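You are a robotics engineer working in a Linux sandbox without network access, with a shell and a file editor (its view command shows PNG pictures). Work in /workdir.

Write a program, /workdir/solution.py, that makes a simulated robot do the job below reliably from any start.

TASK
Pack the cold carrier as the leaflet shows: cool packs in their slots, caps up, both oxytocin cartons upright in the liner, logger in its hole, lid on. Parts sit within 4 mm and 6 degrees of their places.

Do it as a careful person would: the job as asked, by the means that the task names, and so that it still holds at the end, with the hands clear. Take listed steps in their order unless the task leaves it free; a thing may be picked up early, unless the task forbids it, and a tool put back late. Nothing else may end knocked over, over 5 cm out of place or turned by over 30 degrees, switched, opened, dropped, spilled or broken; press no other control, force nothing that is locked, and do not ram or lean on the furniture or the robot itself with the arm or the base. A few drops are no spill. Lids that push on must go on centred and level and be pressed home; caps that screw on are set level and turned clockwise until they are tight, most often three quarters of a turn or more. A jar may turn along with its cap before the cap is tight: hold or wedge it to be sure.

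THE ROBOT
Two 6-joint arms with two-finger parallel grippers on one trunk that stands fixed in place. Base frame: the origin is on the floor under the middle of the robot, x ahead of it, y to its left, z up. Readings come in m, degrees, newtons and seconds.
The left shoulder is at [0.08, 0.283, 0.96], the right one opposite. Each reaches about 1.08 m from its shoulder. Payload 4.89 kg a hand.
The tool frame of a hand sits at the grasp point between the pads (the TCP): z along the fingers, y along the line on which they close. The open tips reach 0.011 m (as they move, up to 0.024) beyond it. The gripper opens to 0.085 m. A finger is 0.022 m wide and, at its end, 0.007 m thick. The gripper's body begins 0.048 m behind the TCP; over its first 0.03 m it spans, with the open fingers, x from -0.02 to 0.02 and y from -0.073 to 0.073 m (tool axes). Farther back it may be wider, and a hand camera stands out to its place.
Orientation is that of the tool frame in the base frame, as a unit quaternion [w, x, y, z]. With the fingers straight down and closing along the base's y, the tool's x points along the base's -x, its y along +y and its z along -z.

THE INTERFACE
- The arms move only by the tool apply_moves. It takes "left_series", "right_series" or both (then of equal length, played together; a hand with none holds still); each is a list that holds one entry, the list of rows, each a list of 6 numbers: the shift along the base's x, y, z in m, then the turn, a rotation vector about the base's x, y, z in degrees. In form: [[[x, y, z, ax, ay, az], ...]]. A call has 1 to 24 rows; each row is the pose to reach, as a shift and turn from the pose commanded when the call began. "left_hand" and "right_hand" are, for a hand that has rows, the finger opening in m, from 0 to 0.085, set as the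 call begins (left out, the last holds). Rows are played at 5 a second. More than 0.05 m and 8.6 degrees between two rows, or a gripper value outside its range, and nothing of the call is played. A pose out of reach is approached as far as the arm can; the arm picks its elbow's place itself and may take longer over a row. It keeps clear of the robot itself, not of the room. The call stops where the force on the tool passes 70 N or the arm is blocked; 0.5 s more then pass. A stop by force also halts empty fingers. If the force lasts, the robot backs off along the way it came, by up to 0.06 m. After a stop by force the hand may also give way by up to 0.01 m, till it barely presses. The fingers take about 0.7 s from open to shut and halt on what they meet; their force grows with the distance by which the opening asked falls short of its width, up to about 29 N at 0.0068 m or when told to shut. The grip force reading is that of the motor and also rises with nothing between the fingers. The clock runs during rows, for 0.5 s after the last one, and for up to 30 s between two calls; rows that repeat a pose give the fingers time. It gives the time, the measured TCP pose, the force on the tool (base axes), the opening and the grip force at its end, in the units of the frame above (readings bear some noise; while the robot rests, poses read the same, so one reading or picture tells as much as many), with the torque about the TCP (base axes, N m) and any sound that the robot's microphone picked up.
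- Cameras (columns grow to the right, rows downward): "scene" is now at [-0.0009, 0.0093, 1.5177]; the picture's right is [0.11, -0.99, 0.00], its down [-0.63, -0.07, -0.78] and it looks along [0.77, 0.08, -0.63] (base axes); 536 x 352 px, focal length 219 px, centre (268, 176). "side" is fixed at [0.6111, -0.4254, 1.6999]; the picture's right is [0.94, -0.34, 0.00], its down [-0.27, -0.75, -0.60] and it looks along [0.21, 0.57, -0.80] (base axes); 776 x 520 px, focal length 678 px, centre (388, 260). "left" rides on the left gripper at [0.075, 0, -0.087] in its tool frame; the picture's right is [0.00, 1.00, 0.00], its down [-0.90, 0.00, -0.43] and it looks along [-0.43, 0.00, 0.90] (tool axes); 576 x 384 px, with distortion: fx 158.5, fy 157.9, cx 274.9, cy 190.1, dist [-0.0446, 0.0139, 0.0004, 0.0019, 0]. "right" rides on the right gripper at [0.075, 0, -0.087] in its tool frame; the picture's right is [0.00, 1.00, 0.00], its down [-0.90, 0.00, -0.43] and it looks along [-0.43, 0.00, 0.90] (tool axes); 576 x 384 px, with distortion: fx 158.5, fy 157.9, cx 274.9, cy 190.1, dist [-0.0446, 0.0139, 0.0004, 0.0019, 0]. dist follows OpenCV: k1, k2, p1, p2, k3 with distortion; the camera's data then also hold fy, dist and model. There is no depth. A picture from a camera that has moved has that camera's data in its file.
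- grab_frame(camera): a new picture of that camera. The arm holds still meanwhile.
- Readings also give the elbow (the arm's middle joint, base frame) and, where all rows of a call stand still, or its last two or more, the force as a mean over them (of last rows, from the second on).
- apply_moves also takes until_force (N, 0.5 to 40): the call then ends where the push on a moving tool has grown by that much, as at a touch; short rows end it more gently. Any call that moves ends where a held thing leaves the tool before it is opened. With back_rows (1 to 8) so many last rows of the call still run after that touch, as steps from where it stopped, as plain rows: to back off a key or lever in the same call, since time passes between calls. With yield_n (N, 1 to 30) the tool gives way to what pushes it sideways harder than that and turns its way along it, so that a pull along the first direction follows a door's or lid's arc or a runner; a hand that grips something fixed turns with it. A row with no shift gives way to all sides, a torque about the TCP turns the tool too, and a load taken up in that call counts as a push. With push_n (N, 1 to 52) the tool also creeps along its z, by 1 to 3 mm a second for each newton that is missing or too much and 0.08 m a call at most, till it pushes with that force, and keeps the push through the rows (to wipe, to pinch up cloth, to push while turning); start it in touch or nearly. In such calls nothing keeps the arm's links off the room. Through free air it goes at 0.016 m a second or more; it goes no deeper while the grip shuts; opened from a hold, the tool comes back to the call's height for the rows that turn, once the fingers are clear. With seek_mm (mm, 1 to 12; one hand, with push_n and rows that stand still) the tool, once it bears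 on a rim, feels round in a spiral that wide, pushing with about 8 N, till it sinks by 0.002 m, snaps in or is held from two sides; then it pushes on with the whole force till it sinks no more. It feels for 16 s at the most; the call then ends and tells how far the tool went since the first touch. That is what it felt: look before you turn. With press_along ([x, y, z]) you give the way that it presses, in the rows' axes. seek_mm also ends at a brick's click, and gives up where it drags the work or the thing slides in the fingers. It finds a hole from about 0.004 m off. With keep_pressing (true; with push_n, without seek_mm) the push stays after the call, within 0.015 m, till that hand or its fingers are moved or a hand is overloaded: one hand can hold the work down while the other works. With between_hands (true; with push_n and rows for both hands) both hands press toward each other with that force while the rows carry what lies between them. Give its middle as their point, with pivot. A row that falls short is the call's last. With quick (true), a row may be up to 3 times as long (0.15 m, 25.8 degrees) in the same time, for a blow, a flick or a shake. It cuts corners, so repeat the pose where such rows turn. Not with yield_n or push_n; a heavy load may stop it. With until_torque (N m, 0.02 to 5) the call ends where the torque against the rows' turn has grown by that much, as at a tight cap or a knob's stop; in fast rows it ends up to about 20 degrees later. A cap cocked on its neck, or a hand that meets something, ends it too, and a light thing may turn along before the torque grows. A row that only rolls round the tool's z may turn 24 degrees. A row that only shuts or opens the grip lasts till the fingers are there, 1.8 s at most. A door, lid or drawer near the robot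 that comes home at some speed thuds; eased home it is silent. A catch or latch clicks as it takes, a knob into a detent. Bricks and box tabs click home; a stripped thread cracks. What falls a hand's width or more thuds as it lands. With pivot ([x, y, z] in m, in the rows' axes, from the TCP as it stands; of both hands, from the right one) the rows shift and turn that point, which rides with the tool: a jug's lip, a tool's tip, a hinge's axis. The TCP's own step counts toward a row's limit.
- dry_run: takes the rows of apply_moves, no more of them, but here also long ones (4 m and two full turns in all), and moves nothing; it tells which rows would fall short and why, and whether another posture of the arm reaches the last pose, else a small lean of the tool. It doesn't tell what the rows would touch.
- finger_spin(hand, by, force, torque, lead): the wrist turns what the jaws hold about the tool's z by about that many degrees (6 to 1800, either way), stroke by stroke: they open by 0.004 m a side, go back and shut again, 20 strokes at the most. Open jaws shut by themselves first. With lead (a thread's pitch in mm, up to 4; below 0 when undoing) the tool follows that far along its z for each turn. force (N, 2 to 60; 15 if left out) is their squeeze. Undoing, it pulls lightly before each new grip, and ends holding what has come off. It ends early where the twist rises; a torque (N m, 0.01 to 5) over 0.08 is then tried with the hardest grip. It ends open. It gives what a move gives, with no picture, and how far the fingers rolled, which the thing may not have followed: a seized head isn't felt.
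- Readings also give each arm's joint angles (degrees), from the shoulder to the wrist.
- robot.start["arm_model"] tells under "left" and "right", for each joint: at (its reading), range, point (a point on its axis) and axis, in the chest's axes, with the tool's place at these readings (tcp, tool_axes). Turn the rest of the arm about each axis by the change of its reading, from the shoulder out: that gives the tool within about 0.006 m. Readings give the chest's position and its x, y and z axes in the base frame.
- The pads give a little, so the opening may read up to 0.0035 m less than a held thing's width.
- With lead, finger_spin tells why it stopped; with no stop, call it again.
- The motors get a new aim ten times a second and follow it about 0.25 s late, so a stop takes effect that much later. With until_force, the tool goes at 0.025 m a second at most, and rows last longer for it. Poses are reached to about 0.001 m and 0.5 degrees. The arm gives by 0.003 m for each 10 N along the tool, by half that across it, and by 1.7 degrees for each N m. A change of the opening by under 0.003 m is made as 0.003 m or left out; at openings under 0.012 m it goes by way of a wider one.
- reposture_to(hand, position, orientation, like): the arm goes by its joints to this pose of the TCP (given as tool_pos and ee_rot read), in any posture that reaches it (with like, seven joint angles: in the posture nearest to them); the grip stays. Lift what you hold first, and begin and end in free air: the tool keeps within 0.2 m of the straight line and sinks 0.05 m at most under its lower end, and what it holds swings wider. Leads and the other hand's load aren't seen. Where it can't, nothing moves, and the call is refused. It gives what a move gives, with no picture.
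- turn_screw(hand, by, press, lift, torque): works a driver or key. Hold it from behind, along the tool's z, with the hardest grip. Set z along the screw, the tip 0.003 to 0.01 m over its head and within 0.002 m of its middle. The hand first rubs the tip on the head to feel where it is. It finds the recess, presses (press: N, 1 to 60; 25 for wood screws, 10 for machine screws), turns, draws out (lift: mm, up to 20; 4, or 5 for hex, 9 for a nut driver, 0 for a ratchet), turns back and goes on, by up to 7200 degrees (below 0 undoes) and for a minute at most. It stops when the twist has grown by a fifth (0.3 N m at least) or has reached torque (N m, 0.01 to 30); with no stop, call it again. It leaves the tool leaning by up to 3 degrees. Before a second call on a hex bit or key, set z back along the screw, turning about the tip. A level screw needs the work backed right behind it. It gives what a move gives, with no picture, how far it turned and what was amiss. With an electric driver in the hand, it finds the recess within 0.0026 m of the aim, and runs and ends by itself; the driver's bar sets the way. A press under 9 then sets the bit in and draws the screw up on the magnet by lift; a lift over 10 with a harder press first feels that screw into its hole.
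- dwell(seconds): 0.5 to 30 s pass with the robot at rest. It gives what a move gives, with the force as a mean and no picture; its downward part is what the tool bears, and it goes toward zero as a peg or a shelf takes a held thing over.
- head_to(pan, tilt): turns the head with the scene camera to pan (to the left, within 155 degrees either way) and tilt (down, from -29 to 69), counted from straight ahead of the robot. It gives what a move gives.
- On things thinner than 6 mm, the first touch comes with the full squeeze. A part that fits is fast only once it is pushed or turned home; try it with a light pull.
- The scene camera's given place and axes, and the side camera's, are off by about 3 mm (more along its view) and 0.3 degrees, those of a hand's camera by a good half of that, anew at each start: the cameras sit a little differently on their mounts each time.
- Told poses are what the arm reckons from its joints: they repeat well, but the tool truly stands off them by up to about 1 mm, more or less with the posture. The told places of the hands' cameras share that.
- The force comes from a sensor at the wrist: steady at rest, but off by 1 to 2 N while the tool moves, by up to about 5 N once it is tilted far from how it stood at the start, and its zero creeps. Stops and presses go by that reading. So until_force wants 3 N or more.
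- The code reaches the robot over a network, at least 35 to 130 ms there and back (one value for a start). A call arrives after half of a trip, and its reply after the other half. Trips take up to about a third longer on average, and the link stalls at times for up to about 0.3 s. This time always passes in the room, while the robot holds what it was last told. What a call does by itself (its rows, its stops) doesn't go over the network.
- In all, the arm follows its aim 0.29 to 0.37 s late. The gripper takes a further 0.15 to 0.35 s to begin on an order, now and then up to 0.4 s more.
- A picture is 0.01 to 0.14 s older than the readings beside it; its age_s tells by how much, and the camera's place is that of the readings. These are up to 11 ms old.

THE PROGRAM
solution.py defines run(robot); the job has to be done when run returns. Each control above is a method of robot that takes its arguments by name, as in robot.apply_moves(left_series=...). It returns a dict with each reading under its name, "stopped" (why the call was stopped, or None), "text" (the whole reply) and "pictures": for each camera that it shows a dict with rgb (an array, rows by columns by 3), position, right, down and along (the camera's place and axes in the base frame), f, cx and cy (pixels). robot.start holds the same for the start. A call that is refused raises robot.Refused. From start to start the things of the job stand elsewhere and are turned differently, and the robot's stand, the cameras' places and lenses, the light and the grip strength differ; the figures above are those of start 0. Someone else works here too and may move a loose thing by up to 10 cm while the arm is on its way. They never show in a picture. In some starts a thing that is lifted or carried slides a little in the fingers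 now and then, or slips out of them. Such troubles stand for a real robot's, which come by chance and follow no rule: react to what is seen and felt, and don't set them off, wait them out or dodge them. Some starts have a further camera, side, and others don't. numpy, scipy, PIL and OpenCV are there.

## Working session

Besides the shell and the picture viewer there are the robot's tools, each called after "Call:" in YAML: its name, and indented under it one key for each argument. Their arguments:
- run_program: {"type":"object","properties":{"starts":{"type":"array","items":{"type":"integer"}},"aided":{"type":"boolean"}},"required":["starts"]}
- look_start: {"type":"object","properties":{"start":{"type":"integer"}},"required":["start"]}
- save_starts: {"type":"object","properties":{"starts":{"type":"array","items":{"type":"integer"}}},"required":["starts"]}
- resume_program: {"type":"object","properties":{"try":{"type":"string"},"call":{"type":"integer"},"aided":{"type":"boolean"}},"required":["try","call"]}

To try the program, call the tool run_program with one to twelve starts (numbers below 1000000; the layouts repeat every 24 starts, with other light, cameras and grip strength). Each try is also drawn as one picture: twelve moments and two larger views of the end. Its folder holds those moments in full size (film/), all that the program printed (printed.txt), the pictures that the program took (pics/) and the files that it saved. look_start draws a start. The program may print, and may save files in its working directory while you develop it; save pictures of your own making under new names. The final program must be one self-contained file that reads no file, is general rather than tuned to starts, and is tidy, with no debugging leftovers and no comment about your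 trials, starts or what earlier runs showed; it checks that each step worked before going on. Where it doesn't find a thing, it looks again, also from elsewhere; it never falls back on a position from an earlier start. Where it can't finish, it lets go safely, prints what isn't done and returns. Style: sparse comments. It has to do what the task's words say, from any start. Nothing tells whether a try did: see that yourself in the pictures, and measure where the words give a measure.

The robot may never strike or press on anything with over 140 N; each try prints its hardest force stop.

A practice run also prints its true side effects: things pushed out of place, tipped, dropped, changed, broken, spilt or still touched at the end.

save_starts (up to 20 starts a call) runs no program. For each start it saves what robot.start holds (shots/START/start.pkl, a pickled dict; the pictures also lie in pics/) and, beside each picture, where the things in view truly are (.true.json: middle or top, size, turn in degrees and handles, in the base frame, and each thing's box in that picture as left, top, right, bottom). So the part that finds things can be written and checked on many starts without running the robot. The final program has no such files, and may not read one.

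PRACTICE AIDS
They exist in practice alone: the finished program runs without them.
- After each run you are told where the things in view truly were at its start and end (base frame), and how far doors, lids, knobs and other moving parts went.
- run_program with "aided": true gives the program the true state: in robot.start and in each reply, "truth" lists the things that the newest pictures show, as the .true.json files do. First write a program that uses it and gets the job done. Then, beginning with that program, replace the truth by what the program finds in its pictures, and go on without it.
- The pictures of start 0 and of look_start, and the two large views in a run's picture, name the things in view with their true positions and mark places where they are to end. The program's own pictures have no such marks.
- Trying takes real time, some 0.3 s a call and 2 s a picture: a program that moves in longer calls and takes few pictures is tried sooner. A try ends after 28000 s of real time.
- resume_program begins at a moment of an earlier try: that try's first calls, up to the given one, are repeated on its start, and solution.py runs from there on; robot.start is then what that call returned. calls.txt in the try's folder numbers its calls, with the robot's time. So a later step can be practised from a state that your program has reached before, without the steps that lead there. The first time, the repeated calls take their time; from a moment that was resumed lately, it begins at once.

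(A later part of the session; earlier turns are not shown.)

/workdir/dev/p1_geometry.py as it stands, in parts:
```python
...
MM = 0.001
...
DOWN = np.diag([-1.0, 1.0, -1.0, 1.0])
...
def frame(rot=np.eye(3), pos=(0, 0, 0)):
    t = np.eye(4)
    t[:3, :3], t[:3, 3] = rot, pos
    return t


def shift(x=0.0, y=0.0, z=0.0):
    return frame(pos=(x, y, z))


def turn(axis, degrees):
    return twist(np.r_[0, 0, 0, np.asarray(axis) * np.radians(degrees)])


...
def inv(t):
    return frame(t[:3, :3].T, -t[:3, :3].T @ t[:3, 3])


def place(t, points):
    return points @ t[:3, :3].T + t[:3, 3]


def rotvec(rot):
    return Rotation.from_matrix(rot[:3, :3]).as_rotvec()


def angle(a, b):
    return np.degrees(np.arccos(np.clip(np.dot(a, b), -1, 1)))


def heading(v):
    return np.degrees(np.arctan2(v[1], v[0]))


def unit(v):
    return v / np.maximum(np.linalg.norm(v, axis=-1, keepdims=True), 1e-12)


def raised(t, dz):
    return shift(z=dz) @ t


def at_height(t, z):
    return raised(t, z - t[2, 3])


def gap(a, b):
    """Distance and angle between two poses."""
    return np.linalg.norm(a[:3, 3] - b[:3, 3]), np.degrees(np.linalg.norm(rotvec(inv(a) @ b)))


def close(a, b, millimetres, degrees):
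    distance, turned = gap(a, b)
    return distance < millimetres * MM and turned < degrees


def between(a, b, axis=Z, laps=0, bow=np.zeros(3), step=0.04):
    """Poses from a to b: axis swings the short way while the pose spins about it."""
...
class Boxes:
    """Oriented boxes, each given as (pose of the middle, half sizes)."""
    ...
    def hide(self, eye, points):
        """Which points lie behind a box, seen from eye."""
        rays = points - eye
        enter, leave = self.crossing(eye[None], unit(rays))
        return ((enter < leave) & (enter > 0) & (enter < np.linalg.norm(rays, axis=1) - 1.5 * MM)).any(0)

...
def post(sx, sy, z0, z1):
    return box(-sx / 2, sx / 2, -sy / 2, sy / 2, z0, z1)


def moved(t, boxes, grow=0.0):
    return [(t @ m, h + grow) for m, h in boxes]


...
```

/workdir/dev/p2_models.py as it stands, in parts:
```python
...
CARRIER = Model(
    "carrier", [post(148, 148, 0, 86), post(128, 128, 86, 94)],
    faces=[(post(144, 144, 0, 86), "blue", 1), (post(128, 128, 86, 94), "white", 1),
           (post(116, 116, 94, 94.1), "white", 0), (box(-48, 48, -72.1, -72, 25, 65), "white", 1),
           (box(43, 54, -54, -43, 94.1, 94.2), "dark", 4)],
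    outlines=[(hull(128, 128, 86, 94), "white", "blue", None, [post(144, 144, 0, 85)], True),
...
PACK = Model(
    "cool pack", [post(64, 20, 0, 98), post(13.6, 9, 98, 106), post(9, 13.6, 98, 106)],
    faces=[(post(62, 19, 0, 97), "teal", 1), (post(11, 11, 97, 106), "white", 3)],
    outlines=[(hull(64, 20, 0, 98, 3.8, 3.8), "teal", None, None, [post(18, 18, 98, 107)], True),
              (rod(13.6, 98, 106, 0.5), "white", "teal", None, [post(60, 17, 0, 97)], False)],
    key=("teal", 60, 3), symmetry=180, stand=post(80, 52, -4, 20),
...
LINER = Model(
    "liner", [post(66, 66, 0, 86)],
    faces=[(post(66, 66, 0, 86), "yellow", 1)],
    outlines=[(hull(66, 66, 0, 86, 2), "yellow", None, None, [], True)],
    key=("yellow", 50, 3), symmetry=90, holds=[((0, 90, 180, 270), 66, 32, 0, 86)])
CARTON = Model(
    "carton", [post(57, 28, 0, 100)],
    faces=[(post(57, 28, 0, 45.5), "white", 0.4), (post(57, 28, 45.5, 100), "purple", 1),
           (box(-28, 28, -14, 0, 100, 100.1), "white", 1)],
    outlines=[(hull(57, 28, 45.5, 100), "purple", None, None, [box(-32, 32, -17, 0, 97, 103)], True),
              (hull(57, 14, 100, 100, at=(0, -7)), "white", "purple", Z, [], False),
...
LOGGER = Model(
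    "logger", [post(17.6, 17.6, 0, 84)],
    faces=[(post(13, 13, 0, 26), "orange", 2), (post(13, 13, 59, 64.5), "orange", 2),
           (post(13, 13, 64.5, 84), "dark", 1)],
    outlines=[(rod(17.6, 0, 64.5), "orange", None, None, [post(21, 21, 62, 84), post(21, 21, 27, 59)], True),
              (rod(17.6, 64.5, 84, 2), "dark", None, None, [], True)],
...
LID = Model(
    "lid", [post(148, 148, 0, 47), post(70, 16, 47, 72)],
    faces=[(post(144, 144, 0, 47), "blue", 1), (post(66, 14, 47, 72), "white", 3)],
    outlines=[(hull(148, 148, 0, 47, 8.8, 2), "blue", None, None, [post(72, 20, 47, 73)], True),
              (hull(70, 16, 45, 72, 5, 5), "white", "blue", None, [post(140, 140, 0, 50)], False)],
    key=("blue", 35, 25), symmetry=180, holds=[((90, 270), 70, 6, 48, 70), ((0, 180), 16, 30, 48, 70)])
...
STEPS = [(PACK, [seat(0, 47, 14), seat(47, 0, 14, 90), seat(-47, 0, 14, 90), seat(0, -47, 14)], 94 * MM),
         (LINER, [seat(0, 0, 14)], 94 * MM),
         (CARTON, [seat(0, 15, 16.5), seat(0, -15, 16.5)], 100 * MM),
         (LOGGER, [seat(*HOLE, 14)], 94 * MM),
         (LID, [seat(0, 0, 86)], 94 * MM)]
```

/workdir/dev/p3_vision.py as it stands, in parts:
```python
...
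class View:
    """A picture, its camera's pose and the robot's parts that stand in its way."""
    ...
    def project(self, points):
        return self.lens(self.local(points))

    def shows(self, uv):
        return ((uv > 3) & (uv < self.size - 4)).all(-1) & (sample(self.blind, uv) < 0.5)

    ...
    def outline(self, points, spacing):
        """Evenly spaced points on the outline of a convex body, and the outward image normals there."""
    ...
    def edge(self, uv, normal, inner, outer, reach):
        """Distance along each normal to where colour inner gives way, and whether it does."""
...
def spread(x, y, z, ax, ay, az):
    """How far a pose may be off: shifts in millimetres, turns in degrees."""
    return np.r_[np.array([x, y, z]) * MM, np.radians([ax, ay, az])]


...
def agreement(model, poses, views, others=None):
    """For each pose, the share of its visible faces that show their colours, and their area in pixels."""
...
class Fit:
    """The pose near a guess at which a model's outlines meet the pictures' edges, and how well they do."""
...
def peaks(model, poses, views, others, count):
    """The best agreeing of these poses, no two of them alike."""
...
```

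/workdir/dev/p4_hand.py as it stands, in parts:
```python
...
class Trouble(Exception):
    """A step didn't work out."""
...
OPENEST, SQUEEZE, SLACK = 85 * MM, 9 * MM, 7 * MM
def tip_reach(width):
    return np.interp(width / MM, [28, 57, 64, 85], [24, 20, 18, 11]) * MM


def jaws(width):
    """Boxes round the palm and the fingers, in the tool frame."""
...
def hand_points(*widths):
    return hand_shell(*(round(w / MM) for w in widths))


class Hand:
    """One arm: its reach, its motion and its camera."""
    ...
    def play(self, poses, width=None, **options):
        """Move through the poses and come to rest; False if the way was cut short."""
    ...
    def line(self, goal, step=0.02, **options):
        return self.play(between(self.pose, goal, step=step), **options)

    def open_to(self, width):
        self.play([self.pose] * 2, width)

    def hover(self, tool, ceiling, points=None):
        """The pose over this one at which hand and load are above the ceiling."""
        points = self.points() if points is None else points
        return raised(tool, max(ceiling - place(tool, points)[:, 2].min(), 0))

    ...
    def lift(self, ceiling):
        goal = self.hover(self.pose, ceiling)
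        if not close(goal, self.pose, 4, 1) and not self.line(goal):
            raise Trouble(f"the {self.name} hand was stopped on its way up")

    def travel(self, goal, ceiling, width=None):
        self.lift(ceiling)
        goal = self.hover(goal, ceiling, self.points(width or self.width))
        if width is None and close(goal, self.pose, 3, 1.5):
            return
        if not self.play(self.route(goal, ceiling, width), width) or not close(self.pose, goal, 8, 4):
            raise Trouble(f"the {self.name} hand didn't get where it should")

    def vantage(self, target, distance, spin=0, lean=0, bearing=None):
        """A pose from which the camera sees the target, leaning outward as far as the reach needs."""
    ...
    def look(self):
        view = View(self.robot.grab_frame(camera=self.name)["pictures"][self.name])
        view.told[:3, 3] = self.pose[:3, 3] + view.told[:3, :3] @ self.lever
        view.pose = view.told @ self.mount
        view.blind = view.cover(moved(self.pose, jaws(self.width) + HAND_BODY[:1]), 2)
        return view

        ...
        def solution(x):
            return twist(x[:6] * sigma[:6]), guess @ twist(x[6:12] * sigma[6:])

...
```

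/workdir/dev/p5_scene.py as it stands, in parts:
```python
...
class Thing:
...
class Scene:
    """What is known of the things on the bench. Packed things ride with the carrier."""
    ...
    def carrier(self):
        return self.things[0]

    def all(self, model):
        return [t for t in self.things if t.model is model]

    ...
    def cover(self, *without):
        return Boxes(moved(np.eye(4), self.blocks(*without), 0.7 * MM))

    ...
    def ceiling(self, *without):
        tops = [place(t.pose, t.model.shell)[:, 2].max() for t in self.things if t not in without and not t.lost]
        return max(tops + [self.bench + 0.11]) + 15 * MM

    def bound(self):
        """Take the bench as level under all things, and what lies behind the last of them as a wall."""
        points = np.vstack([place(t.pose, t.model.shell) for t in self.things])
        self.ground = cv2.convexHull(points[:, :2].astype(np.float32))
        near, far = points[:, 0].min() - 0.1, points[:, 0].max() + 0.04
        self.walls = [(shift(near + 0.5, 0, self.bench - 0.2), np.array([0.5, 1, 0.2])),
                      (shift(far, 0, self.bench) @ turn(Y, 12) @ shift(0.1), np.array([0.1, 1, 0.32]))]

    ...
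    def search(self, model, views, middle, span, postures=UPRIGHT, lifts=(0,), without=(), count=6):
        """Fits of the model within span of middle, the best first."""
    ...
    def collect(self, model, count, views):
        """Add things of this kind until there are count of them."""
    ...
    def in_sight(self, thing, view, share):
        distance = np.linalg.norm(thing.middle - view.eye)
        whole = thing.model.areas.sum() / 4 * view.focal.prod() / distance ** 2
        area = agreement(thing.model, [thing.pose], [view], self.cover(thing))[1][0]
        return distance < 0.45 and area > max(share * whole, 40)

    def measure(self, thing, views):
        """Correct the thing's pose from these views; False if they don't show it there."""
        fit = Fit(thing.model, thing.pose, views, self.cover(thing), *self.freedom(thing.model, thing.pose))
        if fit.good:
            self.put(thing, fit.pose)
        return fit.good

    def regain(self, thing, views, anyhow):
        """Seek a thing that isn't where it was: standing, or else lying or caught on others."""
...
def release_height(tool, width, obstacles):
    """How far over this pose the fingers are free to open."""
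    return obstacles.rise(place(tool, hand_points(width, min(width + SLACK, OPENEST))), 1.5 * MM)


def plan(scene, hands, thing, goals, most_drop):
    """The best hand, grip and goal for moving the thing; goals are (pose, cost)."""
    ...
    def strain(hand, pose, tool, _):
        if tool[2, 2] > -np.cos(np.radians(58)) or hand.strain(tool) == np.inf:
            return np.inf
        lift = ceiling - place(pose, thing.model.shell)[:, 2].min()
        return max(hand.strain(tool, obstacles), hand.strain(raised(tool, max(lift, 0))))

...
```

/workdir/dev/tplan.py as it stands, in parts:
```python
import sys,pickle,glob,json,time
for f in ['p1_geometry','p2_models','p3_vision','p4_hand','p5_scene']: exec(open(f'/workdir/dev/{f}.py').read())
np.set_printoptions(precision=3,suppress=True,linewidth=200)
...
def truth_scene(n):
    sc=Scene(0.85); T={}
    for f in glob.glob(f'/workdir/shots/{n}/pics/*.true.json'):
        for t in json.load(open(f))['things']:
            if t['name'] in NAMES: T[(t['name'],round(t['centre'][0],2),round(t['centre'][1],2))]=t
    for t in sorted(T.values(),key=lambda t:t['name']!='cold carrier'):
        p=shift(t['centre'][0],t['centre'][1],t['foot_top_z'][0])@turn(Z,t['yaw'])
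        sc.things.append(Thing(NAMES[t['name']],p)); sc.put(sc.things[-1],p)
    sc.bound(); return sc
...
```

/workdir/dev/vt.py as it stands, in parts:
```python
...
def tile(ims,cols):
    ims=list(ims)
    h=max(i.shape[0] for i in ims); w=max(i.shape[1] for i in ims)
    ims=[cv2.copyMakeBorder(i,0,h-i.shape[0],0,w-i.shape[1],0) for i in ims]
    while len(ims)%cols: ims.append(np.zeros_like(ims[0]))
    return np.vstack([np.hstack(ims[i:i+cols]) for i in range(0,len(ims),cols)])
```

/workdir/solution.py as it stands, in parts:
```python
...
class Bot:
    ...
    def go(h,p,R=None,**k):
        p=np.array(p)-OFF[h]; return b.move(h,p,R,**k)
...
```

```bash
cd /workdir && cat > dev/p6_job.py <<'E'
# ---------------------------------------------------------------- the job

ROUGH_BENCH = 0.85
FIRM, SLID = spread(0.6, 0.5, 0.6, 0.4, 0.5, 0.4), spread(10, 0.6, 10, 0.6, 12, 0.6)
NUDGES = np.array([(0, 0), (0, 0), (1, 0), (-1, 0), (0, 1), (0, -1), (2, 0), (-2, 0)]) * 0.9 * MM


class Job:
    def __init__(self, robot):
        self.robot, self.scene = robot, Scene(ROUGH_BENCH)
        self.hands = [Hand(robot, name) for name in ("left", "right")]

    # -- looking

    def park(self, hand):
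        spot = np.r_[hand.base[:2] + (0.47, 0), self.scene.bench + 0.33]
        goal = frame(pos=spot) @ DOWN
        if hand.held:
            swing = turn(Z, -heading(hand.pose[:3, 3] - hand.base))
            goal = frame((swing @ hand.pose)[:3, :3], spot)
        if np.linalg.norm(hand.pose[:3, 3] - spot) > 0.03:
            hand.travel(goal, self.scene.ceiling(hand.held))

    def make_way(self, hand):
        for other in self.hands:
            if other is not hand:
                self.park(other)

    def view_from(self, hand, tool):
        self.make_way(hand)
        hand.travel(tool, self.scene.ceiling() + 0.02, None if hand.width > 0.08 else OPENEST)
        return hand.look()

    def tour(self, middle, offsets, distance, spin, lean):
        """Views of places round middle, each taken by the nearer free hand."""
        views = []
        for offset in offsets:
            target = np.r_[middle[:2] + offset, self.scene.bench + 0.06]
            free = sorted((h for h in self.hands if not h.held), key=lambda h: np.linalg.norm(h.base - target))
            for hand in free:
                tool = hand.vantage(target, distance, spin, lean)
                if tool is not None:
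                    views.append(self.view_from(hand, tool))
                    break
        return views

    def sweeps(self):
        """Views of the whole bench, each lot from new sides."""
        corners = [(0, 0.16), (0.17, 0.12), (0.17, -0.12), (0, -0.18)]
        for spin, lean, wide in ((0, 5, 1), (80, 0, 1), (-80, 0, 1.3), (150, 25, 1)):
            corners = corners[::-1]
            yield self.tour(self.scene.carrier.middle, np.array(corners) * [1, wide], 0.28, spin, lean)

    def sight_carrier(self):
        pan, tilt = self.robot.start["head pan, tilt"]
        for aside in (0, 25, -25):
            if aside:
                self.robot.head_to(pan=pan + aside, tilt=tilt)
            view = View(self.robot.grab_frame(camera="scene")["pictures"]["scene"])
            for fit in self.scene.search(CARRIER, [view], (0.7, 0), 0.45)[:2]:
                if fit.fill > 0.5:
                    yield fit.pose

    def calibrate(self, hand, rough, first):
        """Calibrate the hand's camera on the carrier; returns the views taken."""
        scene, target = self.scene, place(rough, 0.08 * Z)
        tools = [hand.vantage(target, d, spin, lean) for d, spin, lean in
                 ((0.28, 0, 25), (0.22, 85, 0), (0.2, 0, 0), (0.22, -85, 0), (0.24, -150, 25))]
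        views = [self.view_from(hand, tool) for tool in tools if tool is not None]
        lifts = np.arange(-0.04, 0.041, 0.008) if first else (0,)
        for fit in scene.search(CARRIER, views, target, 0.15, lifts=lifts, without=scene.things, count=2)[:1]:
            guess = frame(pos=fit.pose[:3, 3]) @ turn(Z, heading(fit.pose[:3, 0]))
            pose = hand.calibrate(views, guess if first else at_height(guess, scene.bench), 10 if first else 0.7)
            if pose is not None:
                scene.bench, scene.things = (scene.bench + pose[2, 3]) / 2, [Thing(CARRIER, pose)]
                if first:
                    scene.bench = pose[2, 3]
                return views
        return []

    def survey(self):
        scene, views = self.scene, []
        for hand in self.hands:
            self.park(hand)
        for hand in self.hands:
            known = [t.pose for t in scene.things]
            for rough in itertools.chain(known, self.sight_carrier()):
                taken = self.calibrate(hand, rough, not known)
                if taken:
                    views += taken
                    break
                self.park(hand)
            else:
                raise Trouble("the carrier wasn't found")
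        kinds = [(LID, 1), (LINER, 1), (CARTON, 2), (PACK, 4), (LOGGER, 1)]
        for n, more in enumerate(self.sweeps()):
            views = views[-8 if n else 0:] + more
            missing = [model.name for model, count in kinds if not scene.collect(model, count, views)]
            if not missing:
                break
        scene.bound()

    def seek(self, thing):
        """Look for a thing that isn't where it was, near its last place first."""
        scene, views = self.scene, []
        thing.lost = True
        near = (self.tour(thing.middle, [(0, 0)], 0.3, 0, 10) + self.tour(thing.middle, [(0, 0)], 0.26, spin, 0)
                for spin in (80,))
        for more in itertools.chain(near, self.sweeps()):
            views = views[-6:] + more
            if scene.regain(thing, views, True):
                return
        raise Trouble(f"the {thing.model.name} wasn't found")

    def review(self, view, target):
        """Check the loose things in this view; True if any of them has moved."""
        scene, changed = self.scene, False
        for thing in sorted(scene.things, key=lambda t: t is not target):
            before = thing.pose
            if thing.seat is not None or thing.lost or not (thing is target or scene.in_sight(thing, view, 0.5)):
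                continue
            if not scene.measure(thing, [view]) and not scene.regain(thing, [view], False):
                self.seek(thing)
                return True
            changed |= not close(before, thing.pose, 6, 8 if thing.model.symmetry else 180)
        return changed

    # -- picking up

    def fetch(self, thing, goals, most_drop):
        """Pick the thing up with a grip that suits one of the goals; None if there is no such grip."""
        scene = self.scene
        for _ in range(5):
            chosen = plan(scene, self.hands, thing, goals(), most_drop)
            if chosen is None:
                return None
            hand, grip = chosen.hand, chosen.grip
            self.make_way(hand)
            hand.travel(thing.pose @ grip.tool, scene.ceiling(), chosen.opening)
            if not self.review(hand.look(), thing):
                break
        else:
            raise Trouble(f"the {thing.model.name} isn't seen twice in one place")
        tool = thing.pose @ grip.tool
        hand.line(at_height(tool, hand.pose[2, 3]))
        if not hand.line(tool, until_force=5):
            raise Trouble(f"the fingers met something above the {thing.model.name}")
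        view = hand.look()
        if not scene.measure(thing, [view]) and agreement(thing.model, [thing.pose], [view])[0][0] < 0.5:
            raise Trouble(f"the {thing.model.name} isn't between the fingers")
        if not close(thing.pose @ grip.tool, tool, 5, 6 if thing.model.symmetry else 180):
            raise Trouble(f"the {thing.model.name} has moved")
        off = place(inv(hand.pose) @ thing.pose, grip.tool[:3, 3])[1]
        if abs(off) > 0.8 * MM:
            hand.line(hand.pose @ shift(y=off))
        hand.open_to(grip.width - SQUEEZE)
        hand.held_width = grip.width
        if not hand.gripping:
            hand.open_to(chosen.opening)
            raise Trouble(f"the fingers didn't close on the {thing.model.name}")
        seen = inv(hand.pose) @ thing.pose @ grip.tool
        pitch = np.degrees(rotvec(seen)[1])
        hand.held, hand.grip = thing, shift(seen[0, 3], 0, seen[2, 3]) @ turn(Y, pitch) @ inv(grip.tool)
        thing.seat = None
        hand.lift(scene.ceiling(thing))
        return chosen

    def measure_held(self, hand, view):
        """Find how the thing lies in the fingers now."""
        thing, tool = hand.held, hand.pose
        if not hand.gripping:
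            raise Trouble(f"the {thing.model.name} has left the fingers")
        guess, others = tool @ hand.grip, self.scene.cover(thing)
        fit = Fit(thing.model, guess, [view], others, SLID, tool)
        if fit.good and close(fit.pose, guess, 2.5, 1.5):
            fit = Fit(thing.model, guess, [view], others, FIRM, tool, (3, 2))
        elif fit.score < 0.7:
            slides = itertools.product(range(-15, 16, 3), range(-9, 22, 3), range(-44, 45, 4))
            poses = [tool @ shift(x * MM, 0, z * MM) @ turn(Y, a) @ hand.grip for x, z, a in slides]
            fits = [Fit(thing.model, p, [view], others, SLID, tool) for p in peaks(thing.model, poses, [view], others, 4)]
            fit = max(fits + [fit], key=lambda f: f.score * f.edges)
        if fit.good:
            hand.grip = inv(tool) @ fit.pose
        thing.pose = tool @ hand.grip

    # -- putting in

    def align(self, hand, goal, height):
        """Bring the held thing square over goal (a pose in the carrier), its foot at this height."""
        scene, thing = self.scene, hand.held
        for _ in range(4):
            view, before = hand.look(), scene.carrier.pose
            self.measure_held(hand, view)
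            if not scene.measure(scene.carrier, [view]):
                hand.lift(scene.ceiling(thing))
                self.seek(scene.carrier)
                self.make_way(hand)
            wanted = at_height(scene.carrier.pose @ goal, height)
            if not close(before, scene.carrier.pose, 5, 5) or not close(thing.pose, wanted, 8, 5):
                hand.travel(wanted @ inv(hand.grip), scene.ceiling(thing))
            if not hand.line(wanted @ inv(hand.grip), until_force=5):
                raise Trouble(f"the {thing.model.name} met something over the carrier")
            if close(thing.pose, wanted, 1.5, 1):
                return
        raise Trouble(f"the {thing.model.name} doesn't come to rest over its seat")

    def insert(self, hand, seat, mouth):
        """Lower the held thing into its seat as far as the fingers can go, and let go."""
        scene, thing = self.scene, hand.held
        hand.travel(scene.carrier.pose @ seat @ inv(hand.grip), scene.ceiling(thing))
        self.align(hand, seat, scene.ceiling(thing))
        for nudge in NUDGES:
            rim = scene.carrier.pose[2, 3] + mouth
            toward = unit((hand.pose[:3, 0] @ scene.carrier.pose[:3, :3])[:2])
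            goal = shift(*(nudge[0] * toward + nudge[1] * toward[::-1] * (-1, 1))) @ seat
            if not hand.line(at_height(scene.carrier.pose @ goal, rim + 5 * MM) @ inv(hand.grip), until_force=5):
                raise Trouble(f"the {thing.model.name} met something over its seat")
            self.align(hand, goal, rim + 5 * MM)
            home = scene.carrier.pose @ goal @ inv(hand.grip)
            drop = release_height(home, hand.width, scene.obstacles(thing))
            end = raised(home, drop if drop else -2 * MM)
            begun = at_height(end, max(end[2, 3], hand.pose[2, 3] - 11 * MM))
            hand.play(between(hand.pose, begun, step=2.5 * MM) + between(begun, end), until_force=6)
            thing.pose = hand.pose @ hand.grip
            left = hand.pose[2, 3] - home[2, 3]
            if not hand.gripping:
                break
            if left < 3 * MM or thing.pose[2, 3] < rim - 0.035:
                break
            hand.line(raised(hand.pose, rim + 5 * MM - thing.pose[2, 3]))
        else:
            raise Trouble(f"the {thing.model.name} doesn't go in")
        self.release(hand)

    def release(self, hand):
        thing = hand.held
        thing.pose, hand.held = hand.pose @ hand.grip, None
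        hand.open_to(hand.held_width + SLACK)
        hand.lift(self.scene.ceiling())

    def inspect(self, view, thing, seat):
        """How far the thing stands over its seat; None if it isn't seen in it."""
        scene = self.scene
        scene.measure(scene.carrier, [view])
        home = scene.carrier.pose @ seat
        heights = np.arange(0, max(thing.pose[2, 3] - home[2, 3], 0) + 8 * MM, 6 * MM)
        fits = [Fit(thing.model, raised(home, z), [view], scene.cover(thing), spread(1, 1, 3, 0.7, 0.7, 1.5))
                for z in heights]
        fit = max(fits, key=lambda f: f.score * f.support)
        if fit.good and close(at_height(fit.pose, home[2, 3]), home, 4.5, 6 if thing.model.symmetry else 180):
            thing.pose = fit.pose
            return fit.pose[2, 3] - home[2, 3]

    def press(self, thing, seat, force):
        """Push the thing down into its seat with shut fingers; returns the hand used."""
        scene, model = self.scene, thing.model
        obstacles, options = scene.obstacles(thing), []
        spot = np.array([0, 0, model.size[2]]) + (model is LINER) * np.array([28, 28, 0]) * MM
        for hand, yaw, lean in itertools.product(self.hands, range(0, 360, 15), (0, 8, 16, 24)):
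            lowest = tip_reach(0) + 11 * MM * np.tan(np.radians(lean))
            tool = frame(pos=place(scene.carrier.pose @ seat, spot)) @ turn(Z, yaw) @ turn(Y, -lean) @ DOWN
            tool = tool @ shift(z=-lowest)
            rise = obstacles.rise(place(tool, hand_points(0)), MM)
            over = hand.hover(tool, scene.ceiling(), hand_points(0))
            options.append((hand.strain(over, obstacles) + rise / MM, hand, raised(tool, rise or -5 * MM)))
        cost, hand, tool = min(options, key=lambda o: o[0])
        if cost == np.inf:
            raise Trouble(f"the {model.name} is out of reach")
        self.make_way(hand)
        hand.travel(tool, scene.ceiling(), 0.0)
        hand.line(tool, step=3 * MM, until_force=force)
        hand.lift(scene.ceiling())
        hand.open_to(OPENEST)
        return hand

    def free_seats(self, model, seats):
        """The seats still empty, in every turn that suits the model, each with its cost."""
        packed = [t.seat for t in self.scene.all(model) if t.seat is not None]
        seats = [s for s in seats if all(gap(s, p)[0] > 0.01 for p in packed)]
        if model is CARTON:
            x, y = self.scene.all(LINER)[0].seat[:2, 3]
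            side = np.sign(seats[0][1, 3])
            middle = (y + side * 30.5 * MM + packed[0][1, 3] + side * 14 * MM) / 2 if packed else None
            seats = [shift(x, y + np.sign(s[1, 3]) * 15.5 * MM if middle is None else middle, s[2, 3]) for s in seats]
        turns = range(0, 360, min(model.symmetry, 180) or 30)
        return [(s @ turn(Z, a), 3 * (a % (model.symmetry or a or 1) > 0)) for s in seats for a in turns]

    def pack(self, model, seats, mouth):
        """Put one more thing of this kind into the carrier."""
        scene = self.scene
        loose = [t for t in scene.all(model) if t.seat is None]
        if not loose:
            raise Trouble(f"a {model.name} wasn't found")
        thing = min(loose, key=lambda t: t.middle[0])
        seats = self.free_seats(model, seats)
        for _ in range(6):
            try:
                if thing.lost:
                    self.seek(thing)
                chosen = self.fetch(thing, lambda: [(scene.carrier.pose @ s, c) for s, c in seats], 0.045)
                if chosen is None:
                    raise Trouble("no grip")
                seat, hand = seats[chosen.goal][0], chosen.hand
                self.insert(hand, seat, mouth)
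                proud = self.inspect(hand.look(), thing, seat)
                if proud is not None and (proud > 3 * MM or model is LID):
                    hand = self.press(thing, seat, 25 if model is LID else 10)
                    proud = self.inspect(hand.look(), thing, seat)
                if proud is not None and proud < 3 * MM:
                    thing.seat = inv(scene.carrier.pose) @ at_height(thing.pose, thing.pose[2, 3] - proud)
                    return
                thing.lost = proud is None
            except Trouble as why:
                print("again:", why)
                self.recover()
        raise Trouble(f"a {model.name} wouldn't go in")

    def recover(self):
        for hand in self.hands:
            if hand.held and not hand.gripping:
                hand.held.pose, hand.held.lost, hand.held = hand.pose @ hand.grip, True, None
            if hand.held:
                raise Trouble("still holding")
            hand.lift(self.scene.ceiling())

    def work(self):
        self.survey()
        for model, seats, mouth in STEPS:
            for _ in seats:
                self.pack(model, seats, mouth)
        for hand in self.hands:
            self.park(hand)


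def run(robot):
    job = Job(robot)
    try:
        job.work()
    except Trouble as why:
        print("Not done:", why)
E
sed -i 's/seat(0, -15, 16.5)\], 100 \* MM)/seat(0, -15, 16.5)], 117 * MM)/' dev/p2_models.py
cat > dev/trace.py <<'E'


# ================= development tracing =================
import pickle, time, traceback
np.set_printoptions(precision=1, suppress=True, linewidth=200)
_NAMES = {'cold carrier': CARRIER, 'cool pack': PACK, 'liner cup': LINER, 'purple oxytocin carton': CARTON, 'temperature logger': LOGGER, 'carrier lid': LID}
_S = dict(truth=[], t=0, job=None, looks=[], call=0, last={})
_out = open('trace.txt', 'w')
def _p(*a): print('%5.0f #%d' % (_S['t'], _S['call']), *a, file=_out, flush=True)
def _true(model, pose):
    c = place(pose, model.middle)
    ts = [t for t in _S['truth'] if _NAMES.get(t['name']) is model]
    if not ts: return ''
    t = min(ts, key=lambda t: np.linalg.norm(np.array(t['centre']) - c))
    sym = model.symmetry or 1
    return 'err %s yaw %.1f tilt %.1f/%s' % ((c - t['centre']) * 1e3, (heading(pose[:3, 0]) - t['yaw'] + sym / 2) % sym - sym / 2, angle(pose[:3, 2], Z), t['tilt'])
def _f(f): return 'fill %.2f sup %.2f n %d%s' % (f.fill, f.support, f.edges, '' if f.good else ' BAD')
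class _Robot:
    def __init__(s, r): s.r = r; s.start = r.start; s.Refused = r.Refused
    def __getattr__(s, name):
        def call(**k):
            r = getattr(s.r, name)(**k); _S['call'] += 1
            if r.get('truth'):
                _S['truth'] = r['truth']
                for t in r['truth']:
                    if 'pack' not in t['name'] and 'carton' not in t['name']:
                        o = _S['last'].get(t['name'])
                        if o is not None and np.linalg.norm(np.array(o) - t['centre']) > 0.003 and not any(h.held and _NAMES.get(t['name']) is h.held.model for h in _S['job'].hands): _p('   TRUE MOVE', t['name'], o, t['centre'], t['tilt'])
                        _S['last'][t['name']] = t['centre']
            _S['t'] = r.get('t', _S['t'])
            if name == 'grab_frame': _S['pic'] = r['pictures'][k['camera']]
            if name == 'apply_moves':
                h = 'left' if 'left_series' in k else 'right'
                heard = r['text'][r['text'].find('heard'):][:40].split('\n')[0] if 'heard' in r['text'] else ''
                if r['stopped'] or heard: _p('   STOP', h, (r['stopped'] or '')[:150], 'F', r[h + '_wrist_force'], 'w', r[h + '_grip_width'], 'z', r[h + '_tool_pos'][2], heard)
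            return r
        return call
_fits = []
_Fi = Fit.__init__
def _fi(s, *a, **k): _Fi(s, *a, **k); _fits.append(s)
Fit.__init__ = _fi
def _wrap(cls, name, post):
    f = getattr(cls, name)
    def g(*a, **k):
        _fits.clear(); t0 = time.time()
        try: r = f(*a, **k)
        except Trouble as e: _p(name, 'TROUBLE', e); raise
        post(r, time.time() - t0, *a); return r
    setattr(cls, name, g)
def _look(r, dt, h):
    sc = _S['job'].scene
    _S['looks'].append(dict(call=_S['call'], pic=_S['pic'], hand=h.name, tool=h.pose, width=h.width, told=r.told, mount=h.mount, truth=_S['truth'], bench=sc.bench, held=sc.things.index(h.held) if h.held else None, grip=h.grip,
                            things=[(t.model.name, t.pose, t.seat, t.stand, t.lost) for t in sc.things]))
_wrap(Hand, 'look', _look)
_wrap(Hand, 'calibrate', lambda r, dt, h, *a: _p('calib', h.name, h.mount[:3, 3] * 1e3, np.round(np.degrees(rotvec(h.mount)), 2).tolist(), None if r is None else ('%.4f' % r[2, 3], _true(CARRIER, r))))
_wrap(Scene, 'collect', lambda r, dt, sc, m, *a: _p('collect', m.name, r, '%.1fs' % dt, [_true(m, t.pose) for t in sc.all(m)], ['%.2f/%.2f' % (f.fill, f.support) for f in sorted(_fits, key=lambda f: -f.score)[:a[0] + 3]]))
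def _meas(r, dt, sc, t, v):
    f = _fits[-1]; d = np.linalg.norm(t.middle - v[0].eye)
    if not r or f.score < 0.65 or d < 0.2 and _S.get('verbose'): _p('  measure', t.model.name, 'd %.2f' % d, _f(f), _true(t.model, f.pose))
_wrap(Scene, 'measure', _meas)
_wrap(Scene, 'regain', lambda r, dt, sc, t, *a: _p('  regain', t.model.name, r, '%.1fs' % dt, np.round(t.middle, 3).tolist(), _true(t.model, t.pose), ['%.2f/%.2f' % (f.fill, f.support) for f in sorted(_fits, key=lambda f: -f.score)[:4]]))
_wrap(Job, 'fetch', lambda r, dt, j, t, *a: _p('fetched', t.model.name, r and (r.hand.name, 'cost %.1f w %.1f/%.0f tilt %.0f' % (r.cost, r.hand.width * 1e3, r.opening * 1e3, np.degrees(np.arcsin(-r.grip.tool[2, 0]))), r.grip.tool[:3, 3] * 1e3)))
_mh = Job.measure_held
def _held(j, h, v):
    g = h.grip; _fits.clear(); _mh(j, h, v)
    d = inv(h.pose) @ _fits[0].pose
    if _S.get('verbose') or not close(h.grip, g, 1.5, 1) or _fits[-1].score < 0.6:
        _p('  held', _f(_fits[0]), 'loose', (d - g)[:3, 3] * 1e3, np.degrees(rotvec(d @ inv(g))), 'took', (h.grip - g)[:3, 3] * 1e3, len(_fits), _true(h.held.model, h.held.pose))
Job.measure_held = _held
_wrap(Job, 'inspect', lambda r, dt, j, v, t, s: _p('inspect', t.model.name, None if r is None else '%.1f' % (r * 1e3), (inv(j.scene.carrier.pose) @ t.pose)[:3, 3] * 1e3, _f(max(_fits[-9:], key=lambda f: f.score * f.support)), _true(t.model, t.pose)))
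_rel = Job.release
def _release(j, h):
    _p('release', h.held.model.name, (inv(j.scene.carrier.pose) @ h.pose @ h.grip)[:3, 3] * 1e3); _rel(j, h)
Job.release = _release
_wrap(Job, 'press', lambda r, dt, *a: _p('pressed'))
_wrap(Job, 'seek', lambda r, dt, j, t: _p('sought', t.model.name))
_Ji = Job.__init__
def _ji(s, r): _Ji(s, r); _S['job'] = s
Job.__init__ = _ji
_run = run
def run(robot):
    _S['verbose'] = VERBOSE
    try: _run(_Robot(robot))
    except Exception: _p(traceback.format_exc()); print(traceback.format_exc()[-600:])
    _p('end')
    pickle.dump(_S['looks'], open('looks.pkl', 'wb'))
E
cat > build.sh <<'E'
#!/bin/bash
# build.sh [dev [verbose]]
cd /workdir
cat dev/p1_geometry.py dev/p2_models.py dev/p3_vision.py dev/p4_hand.py dev/p5_scene.py dev/p6_job.py > solution.py
if [ "$1" = dev ]; then cat dev/trace.py >> solution.py; echo "VERBOSE = ${2:-0}" >> solution.py; fi
python -m py_compile solution.py && wc -l solution.py
E
chmod +x build.sh; ./build.sh dev 1
```

```text
1391 solution.py
```

Call:
run_program:
  starts: [0]
  aided: true

```text
start 0: the program ran to its end; ended at 0 s after 0 calls; force stops 0; side effects: none; picture: runs/008_start0/film.png
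truly, at the start (base frame, m): cold carrier middle [0.738, 0.085, 0.897], turned -84.0 degrees; cool pack middle [0.703, 0.244, 0.907], turned -90.0 degrees; cool pack middle [0.755, 0.243, 0.907], turned -90.0 degrees; cool pack middle [0.807, 0.243, 0.907], turned -90.0 degrees; cool pack middle [0.859, 0.243, 0.907], turned -90.0 degrees; liner cup middle [0.723, -0.078, 0.893], turned -67.0 degrees; purple oxytocin carton middle [0.797, -0.17, 0.9], turned 2.0 degrees; purple oxytocin carton middle [0.815, -0.085, 0.9], turned -87.0 degrees; temperature logger middle [0.919, 0.125, 0.896], turned -118.0 degrees; carrier lid middle [0.932, -0.071, 0.886], turned -92.0 degrees; cool pack stand middle [0.781, 0.243, 0.862], turned -90.0 degrees
truly, at the end (base frame, m): cold carrier middle [0.738, 0.085, 0.897], turned -84.0 degrees; cool pack middle [0.703, 0.244, 0.907], turned -90.0 degrees; cool pack middle [0.755, 0.243, 0.907], turned -90.0 degrees; cool pack middle [0.807, 0.243, 0.907], turned -90.0 degrees; cool pack middle [0.859, 0.243, 0.907], turned -90.0 degrees; liner cup middle [0.723, -0.078, 0.893], turned -67.0 degrees; purple oxytocin carton middle [0.797, -0.17, 0.9], turned 2.0 degrees; purple oxytocin carton middle [0.815, -0.085, 0.9], turned -87.0 degrees; temperature logger middle [0.919, 0.125, 0.896], turned -118.0 degrees; carrier lid middle [0.932, -0.071, 0.886], turned -92.0 degrees; cool pack stand middle [0.781, 0.243, 0.862], turned -90.0 degrees
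 986, in park
    hand.travel(goal, self.scene.ceiling(hand.held))
    ~~~~~~~~~~~^^^^^^^^^^^^^^^^^^^^^^^^^^^^^^^^^^^^^
  File "solution.py", line 687, in travel
    if not self.play(self.route(goal, ceiling, width), width) or not close(self.pose, goal, 8, 4):
                     ~~~~~~~~~~^^^^^^^^^^^^^^^^^^^^^^
  File "solution.py", line 665, in route
    axes = [(start @ self.grip)[:3, 2]] * bool(self.held) + [start[:3, 2]]
             ~~~~~~^~~~~~~~~~~
ValueError: matmul: Input operand 1 does not have enough dimensions (has 0, gufunc core with signature (n?,k),(k,m?)->(n?,m?) requires 1)
```

```bash
cd /workdir && python - <<'E'
s=open('dev/p4_hand.py').read()
s=s.replace("axes = [(start @ self.grip)[:3, 2]] * bool(self.held) + [start[:3, 2]]","axes = [Z, start[:3, 2]] if self.held else [start[:3, 2]]")
open('dev/p4_hand.py','w').write(s)
E
./build.sh dev 1; wc -l dev/p*.py
```

```text
1391 solution.py
  201 dev/p1_geometry.py
   88 dev/p2_models.py
  253 dev/p3_vision.py
  186 dev/p4_hand.py
  236 dev/p5_scene.py
  340 dev/p6_job.py
 1304 total
```

Call:
run_program:
  starts: [0]
  aided: true

```text
start 0: the program ran to its end; ended at 194 s after 90 calls; force stops 0; side effects: none; picture: runs/009_start0/film.png
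truly, at the start (base frame, m): cold carrier middle [0.738, 0.085, 0.897], turned -84.0 degrees; cool pack middle [0.703, 0.244, 0.907], turned -90.0 degrees; cool pack middle [0.755, 0.243, 0.907], turned -90.0 degrees; cool pack middle [0.807, 0.243, 0.907], turned -90.0 degrees; cool pack middle [0.859, 0.243, 0.907], turned -90.0 degrees; liner cup middle [0.723, -0.078, 0.893], turned -67.0 degrees; purple oxytocin carton middle [0.797, -0.17, 0.9], turned 2.0 degrees; purple oxytocin carton middle [0.815, -0.085, 0.9], turned -87.0 degrees; temperature logger middle [0.919, 0.125, 0.896], turned -118.0 degrees; carrier lid middle [0.932, -0.071, 0.886], turned -92.0 degrees; cool pack stand middle [0.781, 0.243, 0.862], turned -90.0 degrees
truly, at the end (base frame, m): cold carrier middle [0.738, 0.085, 0.897], turned -84.0 degrees; cool pack middle [0.703, 0.244, 0.907], turned -90.0 degrees; cool pack middle [0.755, 0.243, 0.907], turned -90.0 degrees; cool pack middle [0.807, 0.243, 0.907], turned -90.0 degrees; cool pack middle [0.859, 0.243, 0.907], turned -90.0 degrees; liner cup middle [0.723, -0.078, 0.893], turned -67.0 degrees; purple oxytocin carton middle [0.797, -0.17, 0.9], turned 2.0 degrees; purple oxytocin carton middle [0.815, -0.085, 0.9], turned -87.0 degrees; temperature logger middle [0.919, 0.125, 0.896], turned -118.0 degrees; carrier lid middle [0.932, -0.071, 0.886], turned -92.0 degrees; cool pack stand middle [0.781, 0.243, 0.862], turned -90.0 degrees
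Not done: the carrier wasn't found
```

```bash
cd /workdir && cut -c1-330 $(ls -d runs/*/ | tail -1)trace.txt | head -120
```

```text
   22 #13 calib left [0.9 0.7 0.7] [-0.13, -0.04, 0.24] None
   50 #25 calib left [-0.3 -0.1  0. ] [-0.45, 0.34, 0.28] None
   80 #39 calib left [-0.1  0.5 -0.1] [-0.22, 0.22, 0.24] ('0.8508', 'err [-0.4 -0.4  0.8] yaw -0.1 tilt 0.1/0')
  108 #51 calib right [ 1.2 -0.8 -4.4] [-0.17, -0.07, -0.02] None
  134 #63 calib right [ 0.5 -4.8  1.6] [0.79, 0.31, 0.18] None
  160 #76 calib right [-3.9 -2.3  5.1] [1.06, 0.74, 0.51] None
  187 #89 calib right [-4.4 -2.   4.3] [0.98, 0.87, 0.65] None
  194 #90 end
```

```bash
cd /workdir && cat > dev/dbg.py <<'E'
import sys,pickle,glob,json,time
sys.path.insert(0,'/workdir/dev')
for f in ['p1_geometry','p2_models','p3_vision','p4_hand','p5_scene','p6_job']: exec(open(f'/workdir/dev/{f}.py').read())
from vt import tile
np.set_printoptions(precision=2,suppress=True,linewidth=200)
MODELS={m.name:m for m in (CARRIER,PACK,LINER,CARTON,LOGGER,LID)}
NAMES={'cold carrier':CARRIER,'cool pack':PACK,'liner cup':LINER,'purple oxytocin carton':CARTON,'temperature logger':LOGGER,'carrier lid':LID}
def load(run): return pickle.load(open(glob.glob('/workdir/runs/%03d_*/looks.pkl'%int(run))[0],'rb'))
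def mkview(l,mount=None):
    v=View(l['pic']); v.told=l['told'].copy(); v.pose=v.told@(l['mount'] if mount is None else mount)
    v.blind=blind_mask(v,l['tool'],l['width']) if 'blind_mask' in globals() else v.cover(moved(l['tool'],jaws(l['width'])+HAND_BODY[:1]),2); return v
def mkscene(l):
    sc=Scene(l['bench'])
    for n,p,s,st,lost in l['things']:
        t=Thing(MODELS[n],p); t.seat,t.stand,t.lost=s,st,lost; sc.things.append(t)
    return sc
def tpose(t): return shift(t['centre'][0],t['centre'][1],t['foot_top_z'][0])@turn(Z,t['yaw'])
def draw(v,items,S=3,crop=True,label=''):
    im=cv2.resize((np.clip(v.img*200,0,255)).astype(np.uint8)[...,::-1],None,fx=S,fy=S,interpolation=cv2.INTER_CUBIC)
    cs,_=cv2.findContours(cv2.resize(v.blind.astype(np.uint8),None,fx=S,fy=S,interpolation=0),cv2.RETR_LIST,cv2.CHAIN_APPROX_SIMPLE); cv2.drawContours(im,cs,-1,(0,255,255),1)
    al=[]
    for model,pose,others in items:
        eye=place(inv(pose),v.eye)
        for points,inner,outer,facing,core,sure in model.outlines:
            if facing is not None and unit(eye-points[0])@facing<0.15: continue
            p,n=v.outline(place(pose,points),2.5)
            if not len(p): continue
            uv=v.project(p); keep=v.shows(uv)&~others.hide(v.eye,p)&~core.hide(eye,place(inv(pose),p)); al.append(uv)
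            if not keep.any(): continue
            d,f=v.edge(uv[keep],n[keep],inner,outer,2)
            for u,dd,ff in zip(uv[keep],d,f): cv2.circle(im,tuple(np.round((u+.5)*S-.5).astype(int)),1,(0,255,0) if ff and abs(dd)<1 else (0,165,255) if ff else (0,0,255),-1)
    if crop and al:
        a=np.vstack(al)*S; lo=np.clip(a.min(0)-25,0,None).astype(int); hi=np.clip(a.max(0)+25,0,None).astype(int); im=im[lo[1]:hi[1],lo[0]:hi[0]].copy()
    cv2.putText(im,label,(3,14),0,.5,(255,0,255),1); return im
def save(ims,cols,name='m'):
    im=tile(ims,cols); k=min(1,1700/im.shape[1],1300/im.shape[0]); cv2.imwrite(f'/workdir/view/{name}.png',cv2.resize(im,None,fx=k,fy=k,interpolation=cv2.INTER_AREA))
E
cat > t.py <<'E'
exec(open('dev/dbg.py').read())
L=load(9); C=shift(.7376,.0848,.85)@turn(Z,-83.95); ims=[]
for l in L[:5]+L[15:20]:
    v=mkview(l); f=Fit(CARRIER,C,[v],Boxes([]),FREE,reaches=(8,5,3,2)); print(l['call'],f.fill,f.support,(f.pose-C)[:3,3]*1e3)
    ims.append(draw(v,[(CARRIER,f.pose,Boxes([]))],2,label=str(l['call'])))
save(ims,5)
E
python t.py
```

```text
5 0.7880224338112793 0.5137254901960784 [14.6  -4.46  4.39]
7 0.999879313523914 0.997093023255814 [ 0.13 -2.74  0.06]
9 0.754596057412595 0.9868421052631579 [-2.54 -0.44 -0.1 ]
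11 0.9454005905724882 0.729483282674772 [0.4  2.89 0.34]
13 1.0 0.9461279461279462 [1.5  1.17 0.21]
43 0.6672533365831241 0.5327868852459017 [ 2.58  1.7  -1.48]
45 0.9976039080785568 0.7750759878419453 [ 1.22  1.79 -1.94]
47 0.999356009383922 0.7632311977715878 [ 2.66 -0.37 -0.8 ]
49 0.7003819602731421 0.9724770642201835 [ 0.97 -1.28 -2.14]
51 1.0 0.9351535836177475 [ 0.17 -0.27 -2.4 ]
```

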